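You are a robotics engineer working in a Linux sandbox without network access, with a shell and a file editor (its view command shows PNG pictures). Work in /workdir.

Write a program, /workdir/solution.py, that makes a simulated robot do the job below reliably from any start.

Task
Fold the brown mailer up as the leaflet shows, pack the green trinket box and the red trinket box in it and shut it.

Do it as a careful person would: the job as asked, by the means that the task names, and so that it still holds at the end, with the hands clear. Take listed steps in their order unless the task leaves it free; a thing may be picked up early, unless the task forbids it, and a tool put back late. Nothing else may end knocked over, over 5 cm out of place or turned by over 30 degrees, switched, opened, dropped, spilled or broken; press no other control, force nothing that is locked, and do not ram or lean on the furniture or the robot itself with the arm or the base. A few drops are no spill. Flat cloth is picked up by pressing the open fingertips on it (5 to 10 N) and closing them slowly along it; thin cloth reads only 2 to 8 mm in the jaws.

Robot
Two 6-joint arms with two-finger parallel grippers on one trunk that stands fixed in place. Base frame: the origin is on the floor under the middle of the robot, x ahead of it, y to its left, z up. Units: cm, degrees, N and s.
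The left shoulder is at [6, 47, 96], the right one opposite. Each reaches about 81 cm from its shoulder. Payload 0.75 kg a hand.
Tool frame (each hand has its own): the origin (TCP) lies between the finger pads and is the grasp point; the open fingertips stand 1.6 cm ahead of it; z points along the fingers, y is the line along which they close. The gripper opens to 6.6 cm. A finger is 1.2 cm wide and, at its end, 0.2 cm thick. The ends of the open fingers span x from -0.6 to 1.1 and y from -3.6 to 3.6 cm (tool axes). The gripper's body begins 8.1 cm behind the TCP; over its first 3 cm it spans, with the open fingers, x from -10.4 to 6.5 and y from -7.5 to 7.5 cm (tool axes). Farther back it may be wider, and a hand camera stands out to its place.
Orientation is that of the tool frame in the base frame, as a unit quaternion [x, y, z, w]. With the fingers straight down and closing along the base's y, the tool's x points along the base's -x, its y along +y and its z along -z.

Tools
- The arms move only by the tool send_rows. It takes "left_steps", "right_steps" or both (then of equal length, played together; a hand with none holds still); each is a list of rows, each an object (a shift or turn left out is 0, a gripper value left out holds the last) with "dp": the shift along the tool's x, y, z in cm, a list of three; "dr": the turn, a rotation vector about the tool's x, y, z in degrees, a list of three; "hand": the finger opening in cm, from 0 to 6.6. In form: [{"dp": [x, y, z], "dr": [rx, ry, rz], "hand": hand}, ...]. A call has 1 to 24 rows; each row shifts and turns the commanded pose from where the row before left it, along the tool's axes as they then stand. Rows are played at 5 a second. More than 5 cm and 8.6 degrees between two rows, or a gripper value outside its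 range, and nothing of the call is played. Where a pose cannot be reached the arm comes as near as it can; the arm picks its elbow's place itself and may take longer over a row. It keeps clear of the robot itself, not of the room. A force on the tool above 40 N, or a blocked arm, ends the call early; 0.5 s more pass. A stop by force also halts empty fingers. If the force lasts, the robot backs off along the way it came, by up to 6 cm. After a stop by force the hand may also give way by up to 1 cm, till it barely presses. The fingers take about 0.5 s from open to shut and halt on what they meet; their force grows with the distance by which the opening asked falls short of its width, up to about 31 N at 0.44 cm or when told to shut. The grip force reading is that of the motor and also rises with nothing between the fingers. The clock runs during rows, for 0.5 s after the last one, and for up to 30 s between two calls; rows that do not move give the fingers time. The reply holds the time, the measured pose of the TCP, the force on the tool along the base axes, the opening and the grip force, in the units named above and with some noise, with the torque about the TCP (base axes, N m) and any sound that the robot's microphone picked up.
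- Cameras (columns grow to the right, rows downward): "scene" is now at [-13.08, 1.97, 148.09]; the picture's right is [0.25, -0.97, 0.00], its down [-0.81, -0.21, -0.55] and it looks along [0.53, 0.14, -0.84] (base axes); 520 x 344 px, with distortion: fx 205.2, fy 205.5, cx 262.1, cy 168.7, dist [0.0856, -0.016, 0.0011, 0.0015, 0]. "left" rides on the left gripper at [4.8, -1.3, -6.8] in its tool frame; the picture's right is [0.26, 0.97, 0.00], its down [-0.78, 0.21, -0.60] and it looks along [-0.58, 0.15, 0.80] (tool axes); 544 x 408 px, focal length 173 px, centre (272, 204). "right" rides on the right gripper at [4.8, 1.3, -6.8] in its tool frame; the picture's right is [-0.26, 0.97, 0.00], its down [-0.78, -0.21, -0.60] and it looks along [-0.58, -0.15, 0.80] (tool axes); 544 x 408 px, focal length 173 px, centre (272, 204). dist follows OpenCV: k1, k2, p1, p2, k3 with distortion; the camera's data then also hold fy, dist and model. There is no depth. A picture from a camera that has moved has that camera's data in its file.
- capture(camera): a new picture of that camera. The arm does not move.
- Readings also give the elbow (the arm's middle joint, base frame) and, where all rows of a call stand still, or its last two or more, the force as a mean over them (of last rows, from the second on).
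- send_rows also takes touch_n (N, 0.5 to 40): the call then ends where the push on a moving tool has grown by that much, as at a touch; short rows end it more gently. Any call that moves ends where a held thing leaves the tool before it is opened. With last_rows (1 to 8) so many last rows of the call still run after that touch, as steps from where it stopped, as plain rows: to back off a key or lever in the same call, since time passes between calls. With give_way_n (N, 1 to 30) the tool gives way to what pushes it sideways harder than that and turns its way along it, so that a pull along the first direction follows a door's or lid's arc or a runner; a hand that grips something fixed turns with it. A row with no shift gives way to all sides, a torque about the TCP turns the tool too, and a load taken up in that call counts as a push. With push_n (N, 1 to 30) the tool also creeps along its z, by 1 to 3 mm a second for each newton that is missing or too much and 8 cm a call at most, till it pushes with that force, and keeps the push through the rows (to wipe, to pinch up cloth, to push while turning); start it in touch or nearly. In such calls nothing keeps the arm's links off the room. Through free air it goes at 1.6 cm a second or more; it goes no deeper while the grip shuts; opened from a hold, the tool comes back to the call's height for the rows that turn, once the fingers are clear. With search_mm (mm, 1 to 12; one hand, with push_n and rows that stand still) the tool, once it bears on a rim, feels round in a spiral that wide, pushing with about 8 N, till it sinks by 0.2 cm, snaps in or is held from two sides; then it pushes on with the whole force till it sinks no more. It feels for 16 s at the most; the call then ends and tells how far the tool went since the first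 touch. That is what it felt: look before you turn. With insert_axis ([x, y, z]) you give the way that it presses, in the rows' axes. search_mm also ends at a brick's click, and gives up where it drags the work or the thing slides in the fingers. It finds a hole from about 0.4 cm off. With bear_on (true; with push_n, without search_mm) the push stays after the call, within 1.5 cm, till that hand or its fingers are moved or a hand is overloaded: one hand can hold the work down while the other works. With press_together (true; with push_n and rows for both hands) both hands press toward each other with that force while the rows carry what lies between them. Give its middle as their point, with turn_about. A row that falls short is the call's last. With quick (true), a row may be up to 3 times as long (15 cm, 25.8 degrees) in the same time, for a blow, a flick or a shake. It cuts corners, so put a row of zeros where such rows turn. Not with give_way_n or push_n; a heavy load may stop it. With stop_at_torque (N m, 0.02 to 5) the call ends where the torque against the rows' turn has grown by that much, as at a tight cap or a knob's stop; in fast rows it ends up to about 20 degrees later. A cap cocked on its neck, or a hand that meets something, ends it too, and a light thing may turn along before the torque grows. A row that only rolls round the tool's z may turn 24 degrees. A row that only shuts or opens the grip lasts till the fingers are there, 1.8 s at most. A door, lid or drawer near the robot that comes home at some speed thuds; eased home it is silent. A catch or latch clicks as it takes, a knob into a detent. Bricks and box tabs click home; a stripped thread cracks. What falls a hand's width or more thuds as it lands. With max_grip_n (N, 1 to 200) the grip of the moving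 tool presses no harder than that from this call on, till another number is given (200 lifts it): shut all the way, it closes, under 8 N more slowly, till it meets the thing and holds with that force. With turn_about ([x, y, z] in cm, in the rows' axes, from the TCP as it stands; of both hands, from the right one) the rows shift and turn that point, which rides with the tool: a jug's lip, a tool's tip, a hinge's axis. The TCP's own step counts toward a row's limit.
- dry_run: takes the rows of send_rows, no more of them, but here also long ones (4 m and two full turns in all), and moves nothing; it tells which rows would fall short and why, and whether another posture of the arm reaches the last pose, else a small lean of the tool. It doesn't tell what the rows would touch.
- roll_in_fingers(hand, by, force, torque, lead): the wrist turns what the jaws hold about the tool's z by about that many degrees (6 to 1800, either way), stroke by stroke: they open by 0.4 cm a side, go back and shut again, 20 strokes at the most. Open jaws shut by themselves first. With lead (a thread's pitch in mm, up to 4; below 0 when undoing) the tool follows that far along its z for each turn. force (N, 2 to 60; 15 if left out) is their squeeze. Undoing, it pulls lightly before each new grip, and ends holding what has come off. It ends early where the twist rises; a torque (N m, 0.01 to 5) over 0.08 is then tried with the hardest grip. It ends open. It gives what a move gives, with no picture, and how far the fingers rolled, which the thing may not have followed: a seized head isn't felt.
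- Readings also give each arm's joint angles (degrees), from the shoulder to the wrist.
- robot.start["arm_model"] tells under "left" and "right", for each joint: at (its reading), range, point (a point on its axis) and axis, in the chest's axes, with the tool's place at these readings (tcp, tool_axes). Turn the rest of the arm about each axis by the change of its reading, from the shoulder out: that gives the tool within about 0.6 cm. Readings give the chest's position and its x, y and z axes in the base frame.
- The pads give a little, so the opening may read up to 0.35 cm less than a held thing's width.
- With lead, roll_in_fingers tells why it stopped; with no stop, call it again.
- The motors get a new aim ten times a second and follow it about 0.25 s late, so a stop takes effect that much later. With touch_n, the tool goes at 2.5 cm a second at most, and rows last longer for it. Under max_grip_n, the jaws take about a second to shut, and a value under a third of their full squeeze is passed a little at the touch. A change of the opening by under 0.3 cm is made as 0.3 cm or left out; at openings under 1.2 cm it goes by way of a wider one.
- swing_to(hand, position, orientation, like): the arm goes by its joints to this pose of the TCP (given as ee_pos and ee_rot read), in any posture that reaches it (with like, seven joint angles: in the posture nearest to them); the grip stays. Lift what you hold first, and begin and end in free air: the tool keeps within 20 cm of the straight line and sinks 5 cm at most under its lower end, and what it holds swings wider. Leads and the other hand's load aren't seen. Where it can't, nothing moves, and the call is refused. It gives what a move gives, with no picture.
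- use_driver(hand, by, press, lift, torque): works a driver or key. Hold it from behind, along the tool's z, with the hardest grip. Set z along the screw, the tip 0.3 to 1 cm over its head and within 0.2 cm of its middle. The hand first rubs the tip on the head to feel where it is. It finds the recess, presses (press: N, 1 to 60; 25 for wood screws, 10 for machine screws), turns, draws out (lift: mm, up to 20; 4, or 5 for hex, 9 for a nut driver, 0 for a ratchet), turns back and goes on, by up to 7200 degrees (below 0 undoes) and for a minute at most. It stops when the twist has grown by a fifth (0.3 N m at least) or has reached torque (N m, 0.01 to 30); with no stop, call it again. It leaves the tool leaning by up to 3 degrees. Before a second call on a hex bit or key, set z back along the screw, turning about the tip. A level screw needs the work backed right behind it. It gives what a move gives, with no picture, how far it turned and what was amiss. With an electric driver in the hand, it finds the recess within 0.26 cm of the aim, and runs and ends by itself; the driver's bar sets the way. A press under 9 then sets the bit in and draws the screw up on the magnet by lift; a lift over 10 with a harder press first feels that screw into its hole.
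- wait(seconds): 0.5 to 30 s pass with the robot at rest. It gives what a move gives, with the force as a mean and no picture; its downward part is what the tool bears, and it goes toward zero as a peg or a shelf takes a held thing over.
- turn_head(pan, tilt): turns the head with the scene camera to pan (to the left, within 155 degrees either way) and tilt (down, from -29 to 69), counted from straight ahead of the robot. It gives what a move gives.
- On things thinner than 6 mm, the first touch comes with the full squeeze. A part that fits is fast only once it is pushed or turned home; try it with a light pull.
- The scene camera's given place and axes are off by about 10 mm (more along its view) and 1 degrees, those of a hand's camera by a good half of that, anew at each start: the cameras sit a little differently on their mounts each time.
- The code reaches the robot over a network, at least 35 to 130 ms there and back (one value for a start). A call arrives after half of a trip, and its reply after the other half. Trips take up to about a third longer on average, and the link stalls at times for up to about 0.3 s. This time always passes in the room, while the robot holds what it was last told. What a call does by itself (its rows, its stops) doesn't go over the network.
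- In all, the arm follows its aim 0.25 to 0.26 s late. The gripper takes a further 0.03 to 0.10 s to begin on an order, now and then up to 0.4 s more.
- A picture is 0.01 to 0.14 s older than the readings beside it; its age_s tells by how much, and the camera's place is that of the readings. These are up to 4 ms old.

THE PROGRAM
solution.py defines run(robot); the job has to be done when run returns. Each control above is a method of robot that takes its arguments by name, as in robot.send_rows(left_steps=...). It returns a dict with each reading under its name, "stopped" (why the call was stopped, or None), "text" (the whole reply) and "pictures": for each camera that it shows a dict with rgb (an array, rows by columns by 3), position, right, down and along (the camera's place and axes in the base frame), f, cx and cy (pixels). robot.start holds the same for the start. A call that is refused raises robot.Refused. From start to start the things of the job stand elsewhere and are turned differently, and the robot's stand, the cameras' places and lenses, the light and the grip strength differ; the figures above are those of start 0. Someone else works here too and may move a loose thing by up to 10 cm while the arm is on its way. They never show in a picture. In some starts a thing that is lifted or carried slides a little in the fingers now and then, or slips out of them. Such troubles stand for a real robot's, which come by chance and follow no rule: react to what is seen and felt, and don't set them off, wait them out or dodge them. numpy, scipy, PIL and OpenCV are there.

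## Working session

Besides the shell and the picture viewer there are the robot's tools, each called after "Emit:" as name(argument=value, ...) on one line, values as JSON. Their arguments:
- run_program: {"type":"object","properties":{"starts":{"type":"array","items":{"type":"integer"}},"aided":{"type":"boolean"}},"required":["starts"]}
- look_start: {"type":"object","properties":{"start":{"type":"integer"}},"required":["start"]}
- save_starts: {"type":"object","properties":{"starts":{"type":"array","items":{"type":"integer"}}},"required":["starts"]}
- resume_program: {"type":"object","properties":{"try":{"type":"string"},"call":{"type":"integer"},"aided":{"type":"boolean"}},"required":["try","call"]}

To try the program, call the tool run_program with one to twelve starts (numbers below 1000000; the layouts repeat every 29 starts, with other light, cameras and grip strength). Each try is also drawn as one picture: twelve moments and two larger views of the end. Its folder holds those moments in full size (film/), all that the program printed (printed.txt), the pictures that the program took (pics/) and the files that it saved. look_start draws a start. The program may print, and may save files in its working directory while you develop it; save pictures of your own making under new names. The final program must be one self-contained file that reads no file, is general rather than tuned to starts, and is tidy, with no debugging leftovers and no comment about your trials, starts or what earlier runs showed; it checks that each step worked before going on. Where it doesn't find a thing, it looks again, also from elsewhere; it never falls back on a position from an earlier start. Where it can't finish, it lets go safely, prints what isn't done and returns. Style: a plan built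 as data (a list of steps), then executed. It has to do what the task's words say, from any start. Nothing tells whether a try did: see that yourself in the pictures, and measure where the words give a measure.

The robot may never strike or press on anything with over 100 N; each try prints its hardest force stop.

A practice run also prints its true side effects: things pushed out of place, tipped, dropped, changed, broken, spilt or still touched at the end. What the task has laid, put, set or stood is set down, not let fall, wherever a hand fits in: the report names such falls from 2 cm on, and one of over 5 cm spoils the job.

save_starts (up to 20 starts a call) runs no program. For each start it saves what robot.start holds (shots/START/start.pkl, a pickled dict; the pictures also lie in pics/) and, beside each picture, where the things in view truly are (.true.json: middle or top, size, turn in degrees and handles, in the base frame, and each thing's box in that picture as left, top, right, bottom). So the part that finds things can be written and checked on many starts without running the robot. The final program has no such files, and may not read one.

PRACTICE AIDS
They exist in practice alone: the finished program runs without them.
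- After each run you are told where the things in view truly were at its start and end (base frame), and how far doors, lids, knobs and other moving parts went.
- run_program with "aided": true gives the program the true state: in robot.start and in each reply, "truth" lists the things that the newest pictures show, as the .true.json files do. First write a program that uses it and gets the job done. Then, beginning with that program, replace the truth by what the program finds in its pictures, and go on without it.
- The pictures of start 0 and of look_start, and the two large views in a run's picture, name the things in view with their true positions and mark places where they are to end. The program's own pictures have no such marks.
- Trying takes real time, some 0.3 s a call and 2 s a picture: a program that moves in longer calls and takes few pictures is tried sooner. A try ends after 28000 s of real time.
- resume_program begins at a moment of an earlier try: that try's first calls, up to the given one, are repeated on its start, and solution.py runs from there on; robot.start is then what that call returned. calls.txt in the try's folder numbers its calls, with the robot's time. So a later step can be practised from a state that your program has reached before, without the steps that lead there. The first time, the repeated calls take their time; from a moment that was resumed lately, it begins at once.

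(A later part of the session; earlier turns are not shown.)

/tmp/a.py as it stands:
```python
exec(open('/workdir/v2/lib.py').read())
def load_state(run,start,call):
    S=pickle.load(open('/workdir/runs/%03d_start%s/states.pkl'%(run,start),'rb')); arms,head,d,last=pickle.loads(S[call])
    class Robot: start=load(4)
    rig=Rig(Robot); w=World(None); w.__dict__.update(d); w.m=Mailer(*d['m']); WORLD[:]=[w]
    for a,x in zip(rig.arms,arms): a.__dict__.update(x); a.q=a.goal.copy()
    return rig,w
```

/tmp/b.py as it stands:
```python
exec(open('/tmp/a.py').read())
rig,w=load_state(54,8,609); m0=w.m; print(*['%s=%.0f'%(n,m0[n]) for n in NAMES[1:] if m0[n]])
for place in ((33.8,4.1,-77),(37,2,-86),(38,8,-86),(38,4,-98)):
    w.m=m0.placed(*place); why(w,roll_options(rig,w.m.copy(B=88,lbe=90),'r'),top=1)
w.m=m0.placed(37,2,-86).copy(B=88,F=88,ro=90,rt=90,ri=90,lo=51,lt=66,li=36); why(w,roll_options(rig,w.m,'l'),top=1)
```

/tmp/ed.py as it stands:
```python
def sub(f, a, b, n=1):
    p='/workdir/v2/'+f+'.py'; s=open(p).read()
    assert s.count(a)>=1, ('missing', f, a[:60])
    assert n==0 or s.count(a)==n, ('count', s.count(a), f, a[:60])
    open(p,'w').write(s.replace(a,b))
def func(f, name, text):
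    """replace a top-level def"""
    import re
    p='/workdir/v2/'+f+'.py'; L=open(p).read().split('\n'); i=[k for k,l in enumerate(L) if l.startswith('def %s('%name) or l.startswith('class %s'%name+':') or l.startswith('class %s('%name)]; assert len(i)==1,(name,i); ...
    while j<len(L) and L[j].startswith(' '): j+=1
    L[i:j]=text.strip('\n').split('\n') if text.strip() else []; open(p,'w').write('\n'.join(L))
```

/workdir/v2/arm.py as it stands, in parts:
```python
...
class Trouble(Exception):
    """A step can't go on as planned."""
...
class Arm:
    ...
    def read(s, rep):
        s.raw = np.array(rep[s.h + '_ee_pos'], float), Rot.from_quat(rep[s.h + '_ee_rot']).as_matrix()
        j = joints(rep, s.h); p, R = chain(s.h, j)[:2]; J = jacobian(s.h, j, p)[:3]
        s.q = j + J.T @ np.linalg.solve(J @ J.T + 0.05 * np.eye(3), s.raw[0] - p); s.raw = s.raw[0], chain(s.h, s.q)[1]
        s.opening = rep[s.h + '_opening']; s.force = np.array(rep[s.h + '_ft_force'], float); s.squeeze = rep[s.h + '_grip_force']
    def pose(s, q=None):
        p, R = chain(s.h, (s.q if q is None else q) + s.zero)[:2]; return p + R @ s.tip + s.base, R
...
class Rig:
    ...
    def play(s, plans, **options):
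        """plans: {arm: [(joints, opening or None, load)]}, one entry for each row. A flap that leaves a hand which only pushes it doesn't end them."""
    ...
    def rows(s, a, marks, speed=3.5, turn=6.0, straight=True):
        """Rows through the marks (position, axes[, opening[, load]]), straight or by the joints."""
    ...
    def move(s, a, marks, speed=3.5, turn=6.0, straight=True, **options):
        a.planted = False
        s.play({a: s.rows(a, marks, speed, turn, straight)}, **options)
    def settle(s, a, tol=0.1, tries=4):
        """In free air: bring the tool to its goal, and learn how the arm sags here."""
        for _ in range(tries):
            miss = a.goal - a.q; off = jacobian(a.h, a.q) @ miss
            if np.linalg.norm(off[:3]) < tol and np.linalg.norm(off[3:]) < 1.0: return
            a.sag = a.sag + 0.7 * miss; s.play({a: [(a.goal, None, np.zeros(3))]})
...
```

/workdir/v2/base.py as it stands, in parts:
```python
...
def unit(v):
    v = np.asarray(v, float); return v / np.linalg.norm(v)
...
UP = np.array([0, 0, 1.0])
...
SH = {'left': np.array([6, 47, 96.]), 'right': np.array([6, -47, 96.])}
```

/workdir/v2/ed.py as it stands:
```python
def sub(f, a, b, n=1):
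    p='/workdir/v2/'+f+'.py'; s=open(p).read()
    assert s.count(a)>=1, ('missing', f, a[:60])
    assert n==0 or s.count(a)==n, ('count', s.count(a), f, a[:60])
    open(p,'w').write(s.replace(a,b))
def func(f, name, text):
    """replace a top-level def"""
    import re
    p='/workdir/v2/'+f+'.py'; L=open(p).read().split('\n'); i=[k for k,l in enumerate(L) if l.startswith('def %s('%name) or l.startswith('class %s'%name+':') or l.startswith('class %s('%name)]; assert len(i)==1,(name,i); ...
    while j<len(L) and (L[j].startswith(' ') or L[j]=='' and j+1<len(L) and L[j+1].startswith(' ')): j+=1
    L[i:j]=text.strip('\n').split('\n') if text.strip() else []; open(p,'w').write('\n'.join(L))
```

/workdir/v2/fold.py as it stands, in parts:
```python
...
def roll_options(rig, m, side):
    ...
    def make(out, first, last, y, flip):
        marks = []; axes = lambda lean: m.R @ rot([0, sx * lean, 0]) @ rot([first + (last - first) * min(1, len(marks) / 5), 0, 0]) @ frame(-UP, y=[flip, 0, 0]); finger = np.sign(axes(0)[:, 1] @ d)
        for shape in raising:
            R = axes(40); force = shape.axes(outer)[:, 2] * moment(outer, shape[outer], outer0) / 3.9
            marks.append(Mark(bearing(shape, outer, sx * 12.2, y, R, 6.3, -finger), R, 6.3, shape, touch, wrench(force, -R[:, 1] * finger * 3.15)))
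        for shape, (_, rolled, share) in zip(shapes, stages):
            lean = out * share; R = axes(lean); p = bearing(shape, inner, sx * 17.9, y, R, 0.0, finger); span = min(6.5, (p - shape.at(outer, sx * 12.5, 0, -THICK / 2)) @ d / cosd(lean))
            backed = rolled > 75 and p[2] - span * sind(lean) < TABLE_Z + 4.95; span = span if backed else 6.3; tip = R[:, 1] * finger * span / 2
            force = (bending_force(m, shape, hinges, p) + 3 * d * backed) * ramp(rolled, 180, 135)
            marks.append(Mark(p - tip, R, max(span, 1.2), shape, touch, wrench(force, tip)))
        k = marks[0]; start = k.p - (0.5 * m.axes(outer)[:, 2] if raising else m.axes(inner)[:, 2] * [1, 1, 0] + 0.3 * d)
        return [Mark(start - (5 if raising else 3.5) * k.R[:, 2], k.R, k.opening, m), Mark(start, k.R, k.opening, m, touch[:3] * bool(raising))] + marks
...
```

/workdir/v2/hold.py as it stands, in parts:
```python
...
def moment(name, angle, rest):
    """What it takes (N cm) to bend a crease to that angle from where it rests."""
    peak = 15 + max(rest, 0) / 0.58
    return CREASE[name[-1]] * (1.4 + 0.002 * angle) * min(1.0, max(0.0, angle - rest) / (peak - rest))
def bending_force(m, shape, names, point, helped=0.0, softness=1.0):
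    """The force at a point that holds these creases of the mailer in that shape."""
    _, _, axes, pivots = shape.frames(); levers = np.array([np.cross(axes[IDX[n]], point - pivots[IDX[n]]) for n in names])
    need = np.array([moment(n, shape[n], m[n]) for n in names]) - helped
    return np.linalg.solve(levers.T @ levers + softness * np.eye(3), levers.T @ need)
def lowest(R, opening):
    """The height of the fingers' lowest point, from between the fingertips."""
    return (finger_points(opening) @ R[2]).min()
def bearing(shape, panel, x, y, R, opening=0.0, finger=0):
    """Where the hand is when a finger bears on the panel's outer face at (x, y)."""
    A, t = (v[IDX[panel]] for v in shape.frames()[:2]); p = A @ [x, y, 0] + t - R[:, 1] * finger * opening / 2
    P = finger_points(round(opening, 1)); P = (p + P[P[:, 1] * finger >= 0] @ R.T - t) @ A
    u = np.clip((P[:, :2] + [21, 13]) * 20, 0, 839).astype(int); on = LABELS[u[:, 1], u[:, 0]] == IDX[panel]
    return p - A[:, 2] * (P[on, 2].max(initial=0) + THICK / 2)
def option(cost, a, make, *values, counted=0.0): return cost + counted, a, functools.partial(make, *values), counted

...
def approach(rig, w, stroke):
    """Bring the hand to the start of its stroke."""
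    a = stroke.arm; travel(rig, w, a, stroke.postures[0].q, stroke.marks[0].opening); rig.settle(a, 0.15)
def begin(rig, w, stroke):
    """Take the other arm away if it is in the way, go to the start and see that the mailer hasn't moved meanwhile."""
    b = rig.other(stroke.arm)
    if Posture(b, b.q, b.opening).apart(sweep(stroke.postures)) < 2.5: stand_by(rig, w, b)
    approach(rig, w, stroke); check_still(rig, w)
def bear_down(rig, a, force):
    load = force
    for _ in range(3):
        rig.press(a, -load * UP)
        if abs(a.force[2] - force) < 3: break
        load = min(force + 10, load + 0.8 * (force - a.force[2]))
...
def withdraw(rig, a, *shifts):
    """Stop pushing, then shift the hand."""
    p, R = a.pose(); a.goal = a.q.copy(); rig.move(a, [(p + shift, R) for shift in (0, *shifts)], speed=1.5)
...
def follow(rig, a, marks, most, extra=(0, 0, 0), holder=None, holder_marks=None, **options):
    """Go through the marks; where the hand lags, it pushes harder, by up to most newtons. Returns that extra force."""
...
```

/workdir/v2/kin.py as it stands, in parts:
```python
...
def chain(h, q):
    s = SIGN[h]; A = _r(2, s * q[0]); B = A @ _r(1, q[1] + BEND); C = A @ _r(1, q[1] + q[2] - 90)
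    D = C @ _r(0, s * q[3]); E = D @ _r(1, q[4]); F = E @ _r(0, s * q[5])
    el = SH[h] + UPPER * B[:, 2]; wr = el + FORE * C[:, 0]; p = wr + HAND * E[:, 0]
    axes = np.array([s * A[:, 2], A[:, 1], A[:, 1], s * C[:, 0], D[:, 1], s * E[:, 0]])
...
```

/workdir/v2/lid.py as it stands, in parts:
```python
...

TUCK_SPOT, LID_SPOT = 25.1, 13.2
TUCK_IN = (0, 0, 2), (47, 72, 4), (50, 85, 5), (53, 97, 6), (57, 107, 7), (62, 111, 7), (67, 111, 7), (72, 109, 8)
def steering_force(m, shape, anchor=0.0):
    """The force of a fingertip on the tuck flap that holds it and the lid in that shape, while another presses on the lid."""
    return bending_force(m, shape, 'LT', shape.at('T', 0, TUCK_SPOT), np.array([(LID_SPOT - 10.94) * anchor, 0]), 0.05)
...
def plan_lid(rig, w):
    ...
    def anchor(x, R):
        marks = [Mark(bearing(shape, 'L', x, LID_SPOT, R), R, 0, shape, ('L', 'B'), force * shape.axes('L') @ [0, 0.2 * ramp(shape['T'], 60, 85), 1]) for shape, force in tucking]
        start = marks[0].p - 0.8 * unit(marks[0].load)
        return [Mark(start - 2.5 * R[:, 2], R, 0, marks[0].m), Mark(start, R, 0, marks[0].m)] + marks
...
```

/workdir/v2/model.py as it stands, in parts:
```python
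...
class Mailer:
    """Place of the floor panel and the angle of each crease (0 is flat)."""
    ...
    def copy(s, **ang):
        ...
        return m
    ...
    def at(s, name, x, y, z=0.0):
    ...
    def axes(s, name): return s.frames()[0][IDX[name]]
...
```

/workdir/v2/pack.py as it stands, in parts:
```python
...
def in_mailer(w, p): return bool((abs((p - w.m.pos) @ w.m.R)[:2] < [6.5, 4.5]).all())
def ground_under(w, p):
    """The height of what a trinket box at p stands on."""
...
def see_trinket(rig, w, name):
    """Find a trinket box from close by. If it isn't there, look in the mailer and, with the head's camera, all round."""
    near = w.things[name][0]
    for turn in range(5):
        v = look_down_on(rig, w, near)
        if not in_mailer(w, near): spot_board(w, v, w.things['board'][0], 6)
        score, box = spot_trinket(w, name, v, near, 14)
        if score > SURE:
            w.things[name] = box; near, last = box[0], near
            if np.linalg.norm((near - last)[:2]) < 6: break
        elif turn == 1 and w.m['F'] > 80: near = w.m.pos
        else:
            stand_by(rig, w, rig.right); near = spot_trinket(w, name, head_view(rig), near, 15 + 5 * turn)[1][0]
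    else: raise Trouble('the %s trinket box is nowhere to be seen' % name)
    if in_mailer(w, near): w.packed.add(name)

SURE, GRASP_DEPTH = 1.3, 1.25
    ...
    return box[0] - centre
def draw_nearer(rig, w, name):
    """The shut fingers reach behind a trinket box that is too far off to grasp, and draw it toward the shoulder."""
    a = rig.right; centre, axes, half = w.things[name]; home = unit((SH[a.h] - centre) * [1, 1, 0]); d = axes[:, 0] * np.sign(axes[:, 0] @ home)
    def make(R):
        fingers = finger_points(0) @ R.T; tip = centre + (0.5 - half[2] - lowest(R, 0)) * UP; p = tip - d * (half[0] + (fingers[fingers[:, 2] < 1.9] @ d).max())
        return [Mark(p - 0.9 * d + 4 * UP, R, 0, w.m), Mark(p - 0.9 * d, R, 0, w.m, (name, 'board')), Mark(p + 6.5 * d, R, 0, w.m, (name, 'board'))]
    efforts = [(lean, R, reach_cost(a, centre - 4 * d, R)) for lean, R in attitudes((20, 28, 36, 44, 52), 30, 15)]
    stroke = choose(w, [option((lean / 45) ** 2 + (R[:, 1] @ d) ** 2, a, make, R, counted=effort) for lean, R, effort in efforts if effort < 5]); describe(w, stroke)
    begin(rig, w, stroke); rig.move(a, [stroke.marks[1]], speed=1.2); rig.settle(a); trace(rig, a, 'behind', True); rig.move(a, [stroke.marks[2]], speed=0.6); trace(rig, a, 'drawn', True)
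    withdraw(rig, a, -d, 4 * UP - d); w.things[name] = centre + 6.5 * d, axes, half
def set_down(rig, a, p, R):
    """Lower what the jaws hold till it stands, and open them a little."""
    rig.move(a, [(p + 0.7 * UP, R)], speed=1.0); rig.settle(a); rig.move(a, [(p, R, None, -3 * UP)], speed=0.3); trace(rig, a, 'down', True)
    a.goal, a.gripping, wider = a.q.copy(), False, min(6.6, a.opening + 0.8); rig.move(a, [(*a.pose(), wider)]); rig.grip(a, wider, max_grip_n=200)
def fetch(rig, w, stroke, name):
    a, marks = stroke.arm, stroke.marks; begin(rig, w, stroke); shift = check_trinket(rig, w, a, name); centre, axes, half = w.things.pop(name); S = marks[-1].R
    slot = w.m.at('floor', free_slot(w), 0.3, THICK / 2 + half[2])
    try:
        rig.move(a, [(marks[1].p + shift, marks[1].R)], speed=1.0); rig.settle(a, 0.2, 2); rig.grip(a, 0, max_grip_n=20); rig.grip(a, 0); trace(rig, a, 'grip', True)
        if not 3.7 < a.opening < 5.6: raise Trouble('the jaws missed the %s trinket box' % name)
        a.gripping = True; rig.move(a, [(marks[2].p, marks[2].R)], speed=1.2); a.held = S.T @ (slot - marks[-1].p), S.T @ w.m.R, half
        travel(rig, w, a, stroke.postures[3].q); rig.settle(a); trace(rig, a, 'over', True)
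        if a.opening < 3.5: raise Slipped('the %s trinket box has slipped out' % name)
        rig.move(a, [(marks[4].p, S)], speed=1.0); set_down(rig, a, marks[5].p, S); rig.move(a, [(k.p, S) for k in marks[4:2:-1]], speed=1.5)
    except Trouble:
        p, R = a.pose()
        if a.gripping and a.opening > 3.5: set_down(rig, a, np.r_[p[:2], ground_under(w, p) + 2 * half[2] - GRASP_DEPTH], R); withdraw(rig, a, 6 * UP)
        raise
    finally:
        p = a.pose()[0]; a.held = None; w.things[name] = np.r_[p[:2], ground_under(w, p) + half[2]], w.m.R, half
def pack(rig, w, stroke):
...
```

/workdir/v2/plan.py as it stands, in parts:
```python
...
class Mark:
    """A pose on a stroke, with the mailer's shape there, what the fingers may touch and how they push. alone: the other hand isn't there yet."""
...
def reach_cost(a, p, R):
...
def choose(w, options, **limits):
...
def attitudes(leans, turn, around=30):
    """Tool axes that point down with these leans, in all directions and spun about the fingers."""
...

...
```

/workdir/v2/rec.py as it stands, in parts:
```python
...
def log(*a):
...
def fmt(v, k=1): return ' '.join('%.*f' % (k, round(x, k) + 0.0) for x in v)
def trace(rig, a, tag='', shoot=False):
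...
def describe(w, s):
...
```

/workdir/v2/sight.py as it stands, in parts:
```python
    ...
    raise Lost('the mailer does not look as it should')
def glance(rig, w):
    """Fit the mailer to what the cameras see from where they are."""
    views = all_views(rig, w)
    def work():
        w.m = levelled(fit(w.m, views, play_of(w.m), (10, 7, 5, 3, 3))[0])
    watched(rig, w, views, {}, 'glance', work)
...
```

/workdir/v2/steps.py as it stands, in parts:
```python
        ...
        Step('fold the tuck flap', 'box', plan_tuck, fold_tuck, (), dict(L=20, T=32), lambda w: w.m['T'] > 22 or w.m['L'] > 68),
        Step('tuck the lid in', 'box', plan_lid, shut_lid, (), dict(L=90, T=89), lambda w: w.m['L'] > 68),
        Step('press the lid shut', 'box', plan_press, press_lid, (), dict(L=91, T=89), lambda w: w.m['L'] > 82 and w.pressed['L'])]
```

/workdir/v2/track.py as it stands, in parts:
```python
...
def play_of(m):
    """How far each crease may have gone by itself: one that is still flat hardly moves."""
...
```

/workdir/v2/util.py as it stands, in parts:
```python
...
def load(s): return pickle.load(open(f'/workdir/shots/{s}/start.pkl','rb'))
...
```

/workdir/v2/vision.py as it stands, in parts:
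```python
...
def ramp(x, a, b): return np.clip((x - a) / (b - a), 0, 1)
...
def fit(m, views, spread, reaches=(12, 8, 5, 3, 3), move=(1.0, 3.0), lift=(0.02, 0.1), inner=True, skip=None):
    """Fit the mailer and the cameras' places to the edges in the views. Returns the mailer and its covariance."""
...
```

```bash
cd /workdir; cat > /tmp/e.py <<'E'
exec(open('/workdir/v2/ed.py').read())
sub('fold',"R = axes(40); force = shape.axes(outer)[:, 2] * moment(outer, shape[outer], outer0) / 3.9","R = axes(33); force = shape.axes(outer)[:, 2] * moment(outer, shape[outer], outer0) / 4.5")
sub('fold',"sx * 12.2, y, R, 6.3","sx * 12.8, y, R, 6.3")
sub('lid',"TUCK_SPOT, LID_SPOT = 25.1, 13.2","TUCK_SPOT, LID_SPOT = 25.1, 12.6")
sub('lid',"TUCK_IN = (0, 0, 2), (47, 72, 4), (50, 85, 5), (53, 97, 6), (57, 107, 7), (62, 111, 7), (67, 111, 7), (72, 109, 8)","TUCK_IN = (0, 0, 9), (46, 60, 12), (47, 74, 14), (50, 87, 15), (53, 99, 15), (57, 110, 15), (61, 116, 15), (67, 116, 15), (72, 112, 15)")
func('lid','steering_force','''
def anchor_force(shape, down): return shape.R @ [0, -0.25 * down * ramp(shape['T'], 45, 90), -down]
def steering_force(m, shape, down=0.0):
    """The force of a fingertip on the tuck flap that holds it and the lid in that shape, while another presses down on the lid."""
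    helped = (LID_SPOT - 10.94) * anchor_force(shape, down) @ shape.axes('L')[:, 2]
    return bending_force(m, shape, 'LT', shape.at('T', 0, TUCK_SPOT), np.array([helped, 0]), 0.05)
''')
sub('lid',"force * shape.axes('L') @ [0, 0.2 * ramp(shape['T'], 60, 85), 1]) for shape, force in tucking]","anchor_force(shape, down)) for shape, down in tucking]")
sub('lid',"start = marks[0].p - 0.8 * unit(marks[0].load)","start = marks[0].p + 0.8 * UP")
func('lid','shut_lid','''
def keep_up(rig, w, shape, *lists):
    """With the mailer in that shape, see where it lies now and move these marks along with it."""
    w.m = before = Mailer(w.m.pos, w.m.R, shape.ang); glance(rig, w, L=6, T=10); turn = w.m.R @ before.R.T
    for k in itertools.chain(*lists): k.p, k.R = w.m.pos + turn @ (k.p - before.pos), turn @ k.R
def shut_lid(rig, w, stroke):
    a, b, steering, anchor = stroke.arm, stroke.hold.arm, stroke.marks, stroke.hold.marks; half = len(steering) - len(TUCK_IN)
    begin(rig, w, stroke); rig.move(a, [steering[1]], speed=1.5); rig.settle(a); extra = follow(rig, a, steering[2:half + 1], 1.5); w.m = steering[half].m
    approach(rig, w, stroke.hold); keep_up(rig, w, w.m, steering, anchor)
    rig.move(b, [anchor[1]], speed=1.5); rig.settle(b); rig.move(b, [anchor[2]], speed=0.4); bear_down(rig, b, TUCK_IN[0][2]); trace(rig, b, 'anchor', True)
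    lower, harder = (b.pose()[0] - anchor[2].p) * UP, np.clip(b.load[2] + TUCK_IN[0][2], -5, 0) * UP
    for k in anchor: k.p, k.load = k.p + lower, k.load + harder
    extra = follow(rig, a, steering[half + 1:-2], 3, extra, b, anchor[3:-2]); keep_up(rig, w, steering[-3].m, steering, anchor)
    extra = follow(rig, a, steering[-3:-2], 4, extra, b, anchor[-3:-2])
    if (steering[-3].p - a.pose()[0]) @ w.m.R[:, 1] > 0.9: raise Trouble('the tuck flap does not come far enough in')
    follow(rig, a, steering[-2:], 4, extra, b, anchor[-2:]); p, R = a.pose(); a.goal = a.q.copy(); clear = p - 1.5 * w.m.R[:, 1] + 0.5 * UP
    rig.play({a: rig.rows(a, [(clear, R), (clear - 4 * R[:, 2], R)], 1.0), b: [(b.goal, None, -15 * UP + harder)]}); trace(rig, a, 'away', True)
    R = anchor[0].R; level = bearing(w.m.copy(L=90, T=90), 'L', 0, LID_SPOT, R)[2] + lower[2]
    rig.move(b, [(np.r_[b.pose()[0][:2], level], R, None, -24 * UP)], speed=0.2); trace(rig, b, 'press', True); withdraw(rig, b, 4 * UP)
''')
sub('sight',"def glance(rig, w):","def glance(rig, w, **play):"); sub('sight',"fit(w.m, views, play_of(w.m), (10","fit(w.m, views, {**play_of(w.m), **play}, (10")
# pack
func('pack','draw_nearer','''
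def draw_nearer(rig, w, name):
    """The shut fingers press on the lid of a trinket box that is too far off to grasp, and draw it toward the shoulder."""
    a = rig.right; centre, axes, half = w.things[name]; d = unit((SH[a.h] - centre) * [1, 1, 0])
    def make(R):
        p = centre + (half[2] - lowest(R, 0)) * UP + 0.8 * d
        return [Mark(p + 3 * UP, R, 0, w.m), Mark(p, R, 0, w.m, (name,)), Mark(p + 6.5 * d, R, 0, w.m, (name,))]
    efforts = [(lean, R, reach_cost(a, centre + half[2] * UP, R)) for lean, R in attitudes((20, 28, 36, 44, 52), 30, 15)]
    stroke = choose(w, [option((lean / 45) ** 2, a, make, R, counted=effort) for lean, R, effort in efforts if effort < 5]); describe(w, stroke)
    begin(rig, w, stroke); k = stroke.marks[1]; rig.move(a, [(k.p + 0.7 * UP, k.R)], speed=1.0); rig.settle(a); rig.move(a, [(k.p, k.R, None, -4 * UP)], speed=0.4); trace(rig, a, 'on', True)
    for t in range(1, 5):
        rig.move(a, [(k.p + 1.6 * t * d, k.R, None, -4 * UP + 2 * d)], speed=0.6); trace(rig, a, 'drawn', True); log({n: (fmt(x['centre']), x['yaw']) for n, x in TRUTH.items() if 'mailer' not in n})
    withdraw(rig, a, 4 * UP); w.things[name] = centre + 6.5 * d, axes, half
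''')
sub('pack',"        if score > SURE:\n","        if score > SURE or (score > 0.85 and in_mailer(w, near) and np.linalg.norm(box[0] - near) < 2):\n")
sub('pack',"p = a.pose()[0]; a.held = None; w.things[name] = np.r_[p[:2], ground_under(w, p) + half[2]], w.m.R, half","p = a.pose()[0]; w.things[name] = (np.r_[p[:2], ground_under(w, p) + half[2]], w.m.R, half) if a.held else (centre, axes, half); a.held = None")
E
python3 /tmp/e.py; cat b.py | head -40; python3 b.py 54/13:759 54/10:1020 54/3:595 54/3:644 54/8:558 54/8:609 steps=2
```

```text
# usage: b.py [RUN:CALL ...] [stop=text] [extra=file] [detail=0] [steps=n]     RUN like 049_start4 or 49/4
import sys,pickle,base64,glob,py_compile
args=[a for a in sys.argv[1:] if '=' not in a]; kw=dict(a.split('=',1) for a in sys.argv[1:] if '=' in a)
src=''.join(open(f'/workdir/v2/{f}.py').read() for f in open('/workdir/v2/PARTS').read().split())
for a in args:
    run,c=a.split(':'); run='%03d_start%s'%(int(run.split('/')[0]),run.split('/')[1]) if '/' in run else run
    S=pickle.load(open(f'/workdir/runs/{run}/states.pkl','rb')); call=max(k for k in S if k<=int(c)); src+='RESUME.append((%d, %r))\n'%(call,base64.b64encode(S[call])); print('resume',run,'at call',call)
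if 'stop' in kw: src+='STOP = %r\n'%kw['stop']
if 'steps' in kw: src+='STEPS = [%s]\n'%kw['steps']
if 'detail' in kw: src+='DETAIL = %s\n'%kw['detail']
if 'extra' in kw: src+=open('/workdir/v2/'+kw['extra']).read()
open('/workdir/solution.py','w').write(src); py_compile.compile('/workdir/solution.py',doraise=True)
resume 054_start13 at call 759
resume 054_start10 at call 1020
resume 054_start3 at call 595
resume 054_start3 at call 644
resume 054_start8 at call 558
resume 054_start8 at call 609
```

```bash
cd /workdir && ls v2 && wc -c v2/*.py && ls | head -80
```

```text
PARTS
arm.py
base.py
calib.py
ed.py
fold.py
hold.py
kin.py
lib.py
lid.py
main.py
model.py
pack.py
plan.py
rec.py
scene.py
shift.py
sight.py
steps.py
t_chain.py
t_track.py
track.py
util.py
vision.py
  8702 v2/arm.py
  1375 v2/base.py
  5375 v2/calib.py
   735 v2/ed.py
 17806 v2/fold.py
  8363 v2/hold.py
  1627 v2/kin.py
   282 v2/lib.py
  8507 v2/lid.py
  2418 v2/main.py
  5198 v2/model.py
  8275 v2/pack.py
 12398 v2/plan.py
 10016 v2/rec.py
  6400 v2/scene.py
  6315 v2/shift.py
  8690 v2/sight.py
  2681 v2/steps.py
   549 v2/t_chain.py
   909 v2/t_track.py
  6209 v2/track.py
  2215 v2/util.py
  8059 v2/vision.py
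133104 total
__pycache__
b.py
build.sh
dev
dev_ctx8
mk.py
pics
runs
s.sh
s2.sh
shots
solution.py
start0
v2
view
```

Emit:
resume_program(try="054_start13", call=759, aided=true)

```text
start 13: the program ran to its end; ended at 1302 s after 59 calls; force stops 0; side effects: parcel board was pushed out of place; picture: runs/055_start13/film.png
truly, at the start (base frame, cm): brown mailer middle [33.9, 19.2, 74.1], turned -46.0 degrees; green trinket box middle [61.9, -10.4, 75.7], turned 100.0 degrees; brown mailer inside top [34.2, 19.5, 74.3], turned -46.0 degrees; red trinket box middle [60.7, -3.2, 75.7], turned 100.0 degrees; brown mailer back wall middle [39.9, 25.0, 74.1], turned to -0.0 degrees (shut 90.0, open 0.0); brown mailer left back ear middle [32.5, 32.4, 74.1], turned to 0.0 degrees (shut 90.0, open 0.0); brown mailer left outer wall middle [26.3, 27.1, 74.1], turned to -0.0 degrees (shut 90.0, open 0.0); brown mailer front wall middle [28.0, 13.4, 74.1], turned to 0.0 degrees (shut 90.0, open 0.0); brown mailer right back ear middle [47.1, 17.4, 74.1], turned to 0.0 degrees (shut 90.0, open 0.0); brown mailer right outer wall middle [41.6, 11.3, 74.1], turned to -0.0 degrees (shut 90.0, open 0.0); brown mailer lid middle [45.7, 30.6, 74.1], turned to -0.0 degrees (shut 90.0, open 0.0); brown mailer left wall top middle [24.2, 29.2, 74.1], turned to 0.0 degrees (shut 90.0, open 0.0); brown mailer left front ear middle [20.8, 21.0, 74.1], turned to -0.0 degrees (shut 90.0, open 0.0); brown mailer right wall top middle [43.7, 9.1, 74.1], turned to 0.0 degrees (shut 90.0, open 0.0); brown mailer left lid wing middle [39.4, 37.3, 74.1], turned to 0.0 degrees (shut 90.0, open 0.0); brown mailer right front ear middle [35.3, 6.0, 74.1], turned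 to -0.0 degrees (shut 90.0, open 0.0)
truly, at the end (base frame, cm): brown mailer middle [37.1, 2.4, 74.1], turned -74.0 degrees; green trinket box middle [36.9, 6.1, 75.4], turned 108.0 degrees; brown mailer inside top [37.5, 2.5, 74.3], turned -74.0 degrees; red trinket box middle [38.1, 0.1, 75.4], turned 105.0 degrees; brown mailer tuck flap middle [42.8, 4.0, 92.7], turned to 0.2 degrees (shut 90.0, open 0.0); brown mailer left lid wing middle [40.2, 12.7, 85.1], turned to 0.3 degrees (shut 90.0, open 0.0); brown mailer right lid wing middle [45.1, -4.8, 85.1], turned to 0.3 degrees (shut 90.0, open 0.0); brown mailer lid middle [42.7, 4.0, 84.9], turned to -0.2 degrees (shut 90.0, open 0.0); brown mailer left wall top middle [34.9, 10.1, 79.4], turned to 91.5 degrees (shut 90.0, open 0.0); brown mailer right wall top middle [39.2, -5.3, 79.5], turned to 90.3 degrees (shut 90.0, open 0.0); brown mailer left outer wall middle [34.8, 10.5, 76.8], turned to 89.5 degrees (shut 90.0, open 0.0); brown mailer left inner wall middle [35.0, 9.8, 76.8], turned to 87.8 degrees (shut 90.0, open 0.0); brown mailer left front ear middle [31.8, 9.3, 76.7], turned to 89.5 degrees (shut 90.0, open 0.0); brown mailer right outer wall middle [39.3, -5.6, 76.8], turned to 89.5 degrees (shut 90.0, open 0.0); brown mailer right inner wall middle [39.1, -5.0, 76.8], turned to 89.0 degrees (shut 90.0, open 0.0); brown mailer right front ear middle [36.1, -6.2, 76.7], turned to 89.5 degrees (shut 90.0, open 0.0)
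truly, parts that move: brown mailer back wall turns from 90 (shut) to 0 (open) degrees: -0 at the start, -0.1 to 92.5 on the way, 89.3 at the end; brown mailer left back ear turns from 90 (shut) to 0 (open) degrees: 0 at the start, 0 to 172 on the way, 89.5 at the end; brown mailer left outer wall turns from 90 (shut) to 0 (open) degrees: -0 at the start, -0 to 90.5 on the way, 89.5 at the end; brown mailer front wall turns from 90 (shut) to 0 (open) degrees: 0 at the start, -0.1 to 150.2 on the way, 89.4 at the end; brown mailer right back ear turns from 90 (shut) to 0 (open) degrees: 0 at the start, 0 to 172 on the way, 89.5 at the end; brown mailer right outer wall turns from 90 (shut) to 0 (open) degrees: -0 at the start, -0 to 91.1 on the way, 89.5 at the end; brown mailer lid turns from 90 (shut) to 0 (open) degrees: -0 at the start, -0.6 to 0.1 on the way, -0.2 at the end; brown mailer left wall top turns from 90 (shut) to 0 (open) degrees: 0 at the start, -0.1 to 99.5 on the way, 91.5 at the end
```

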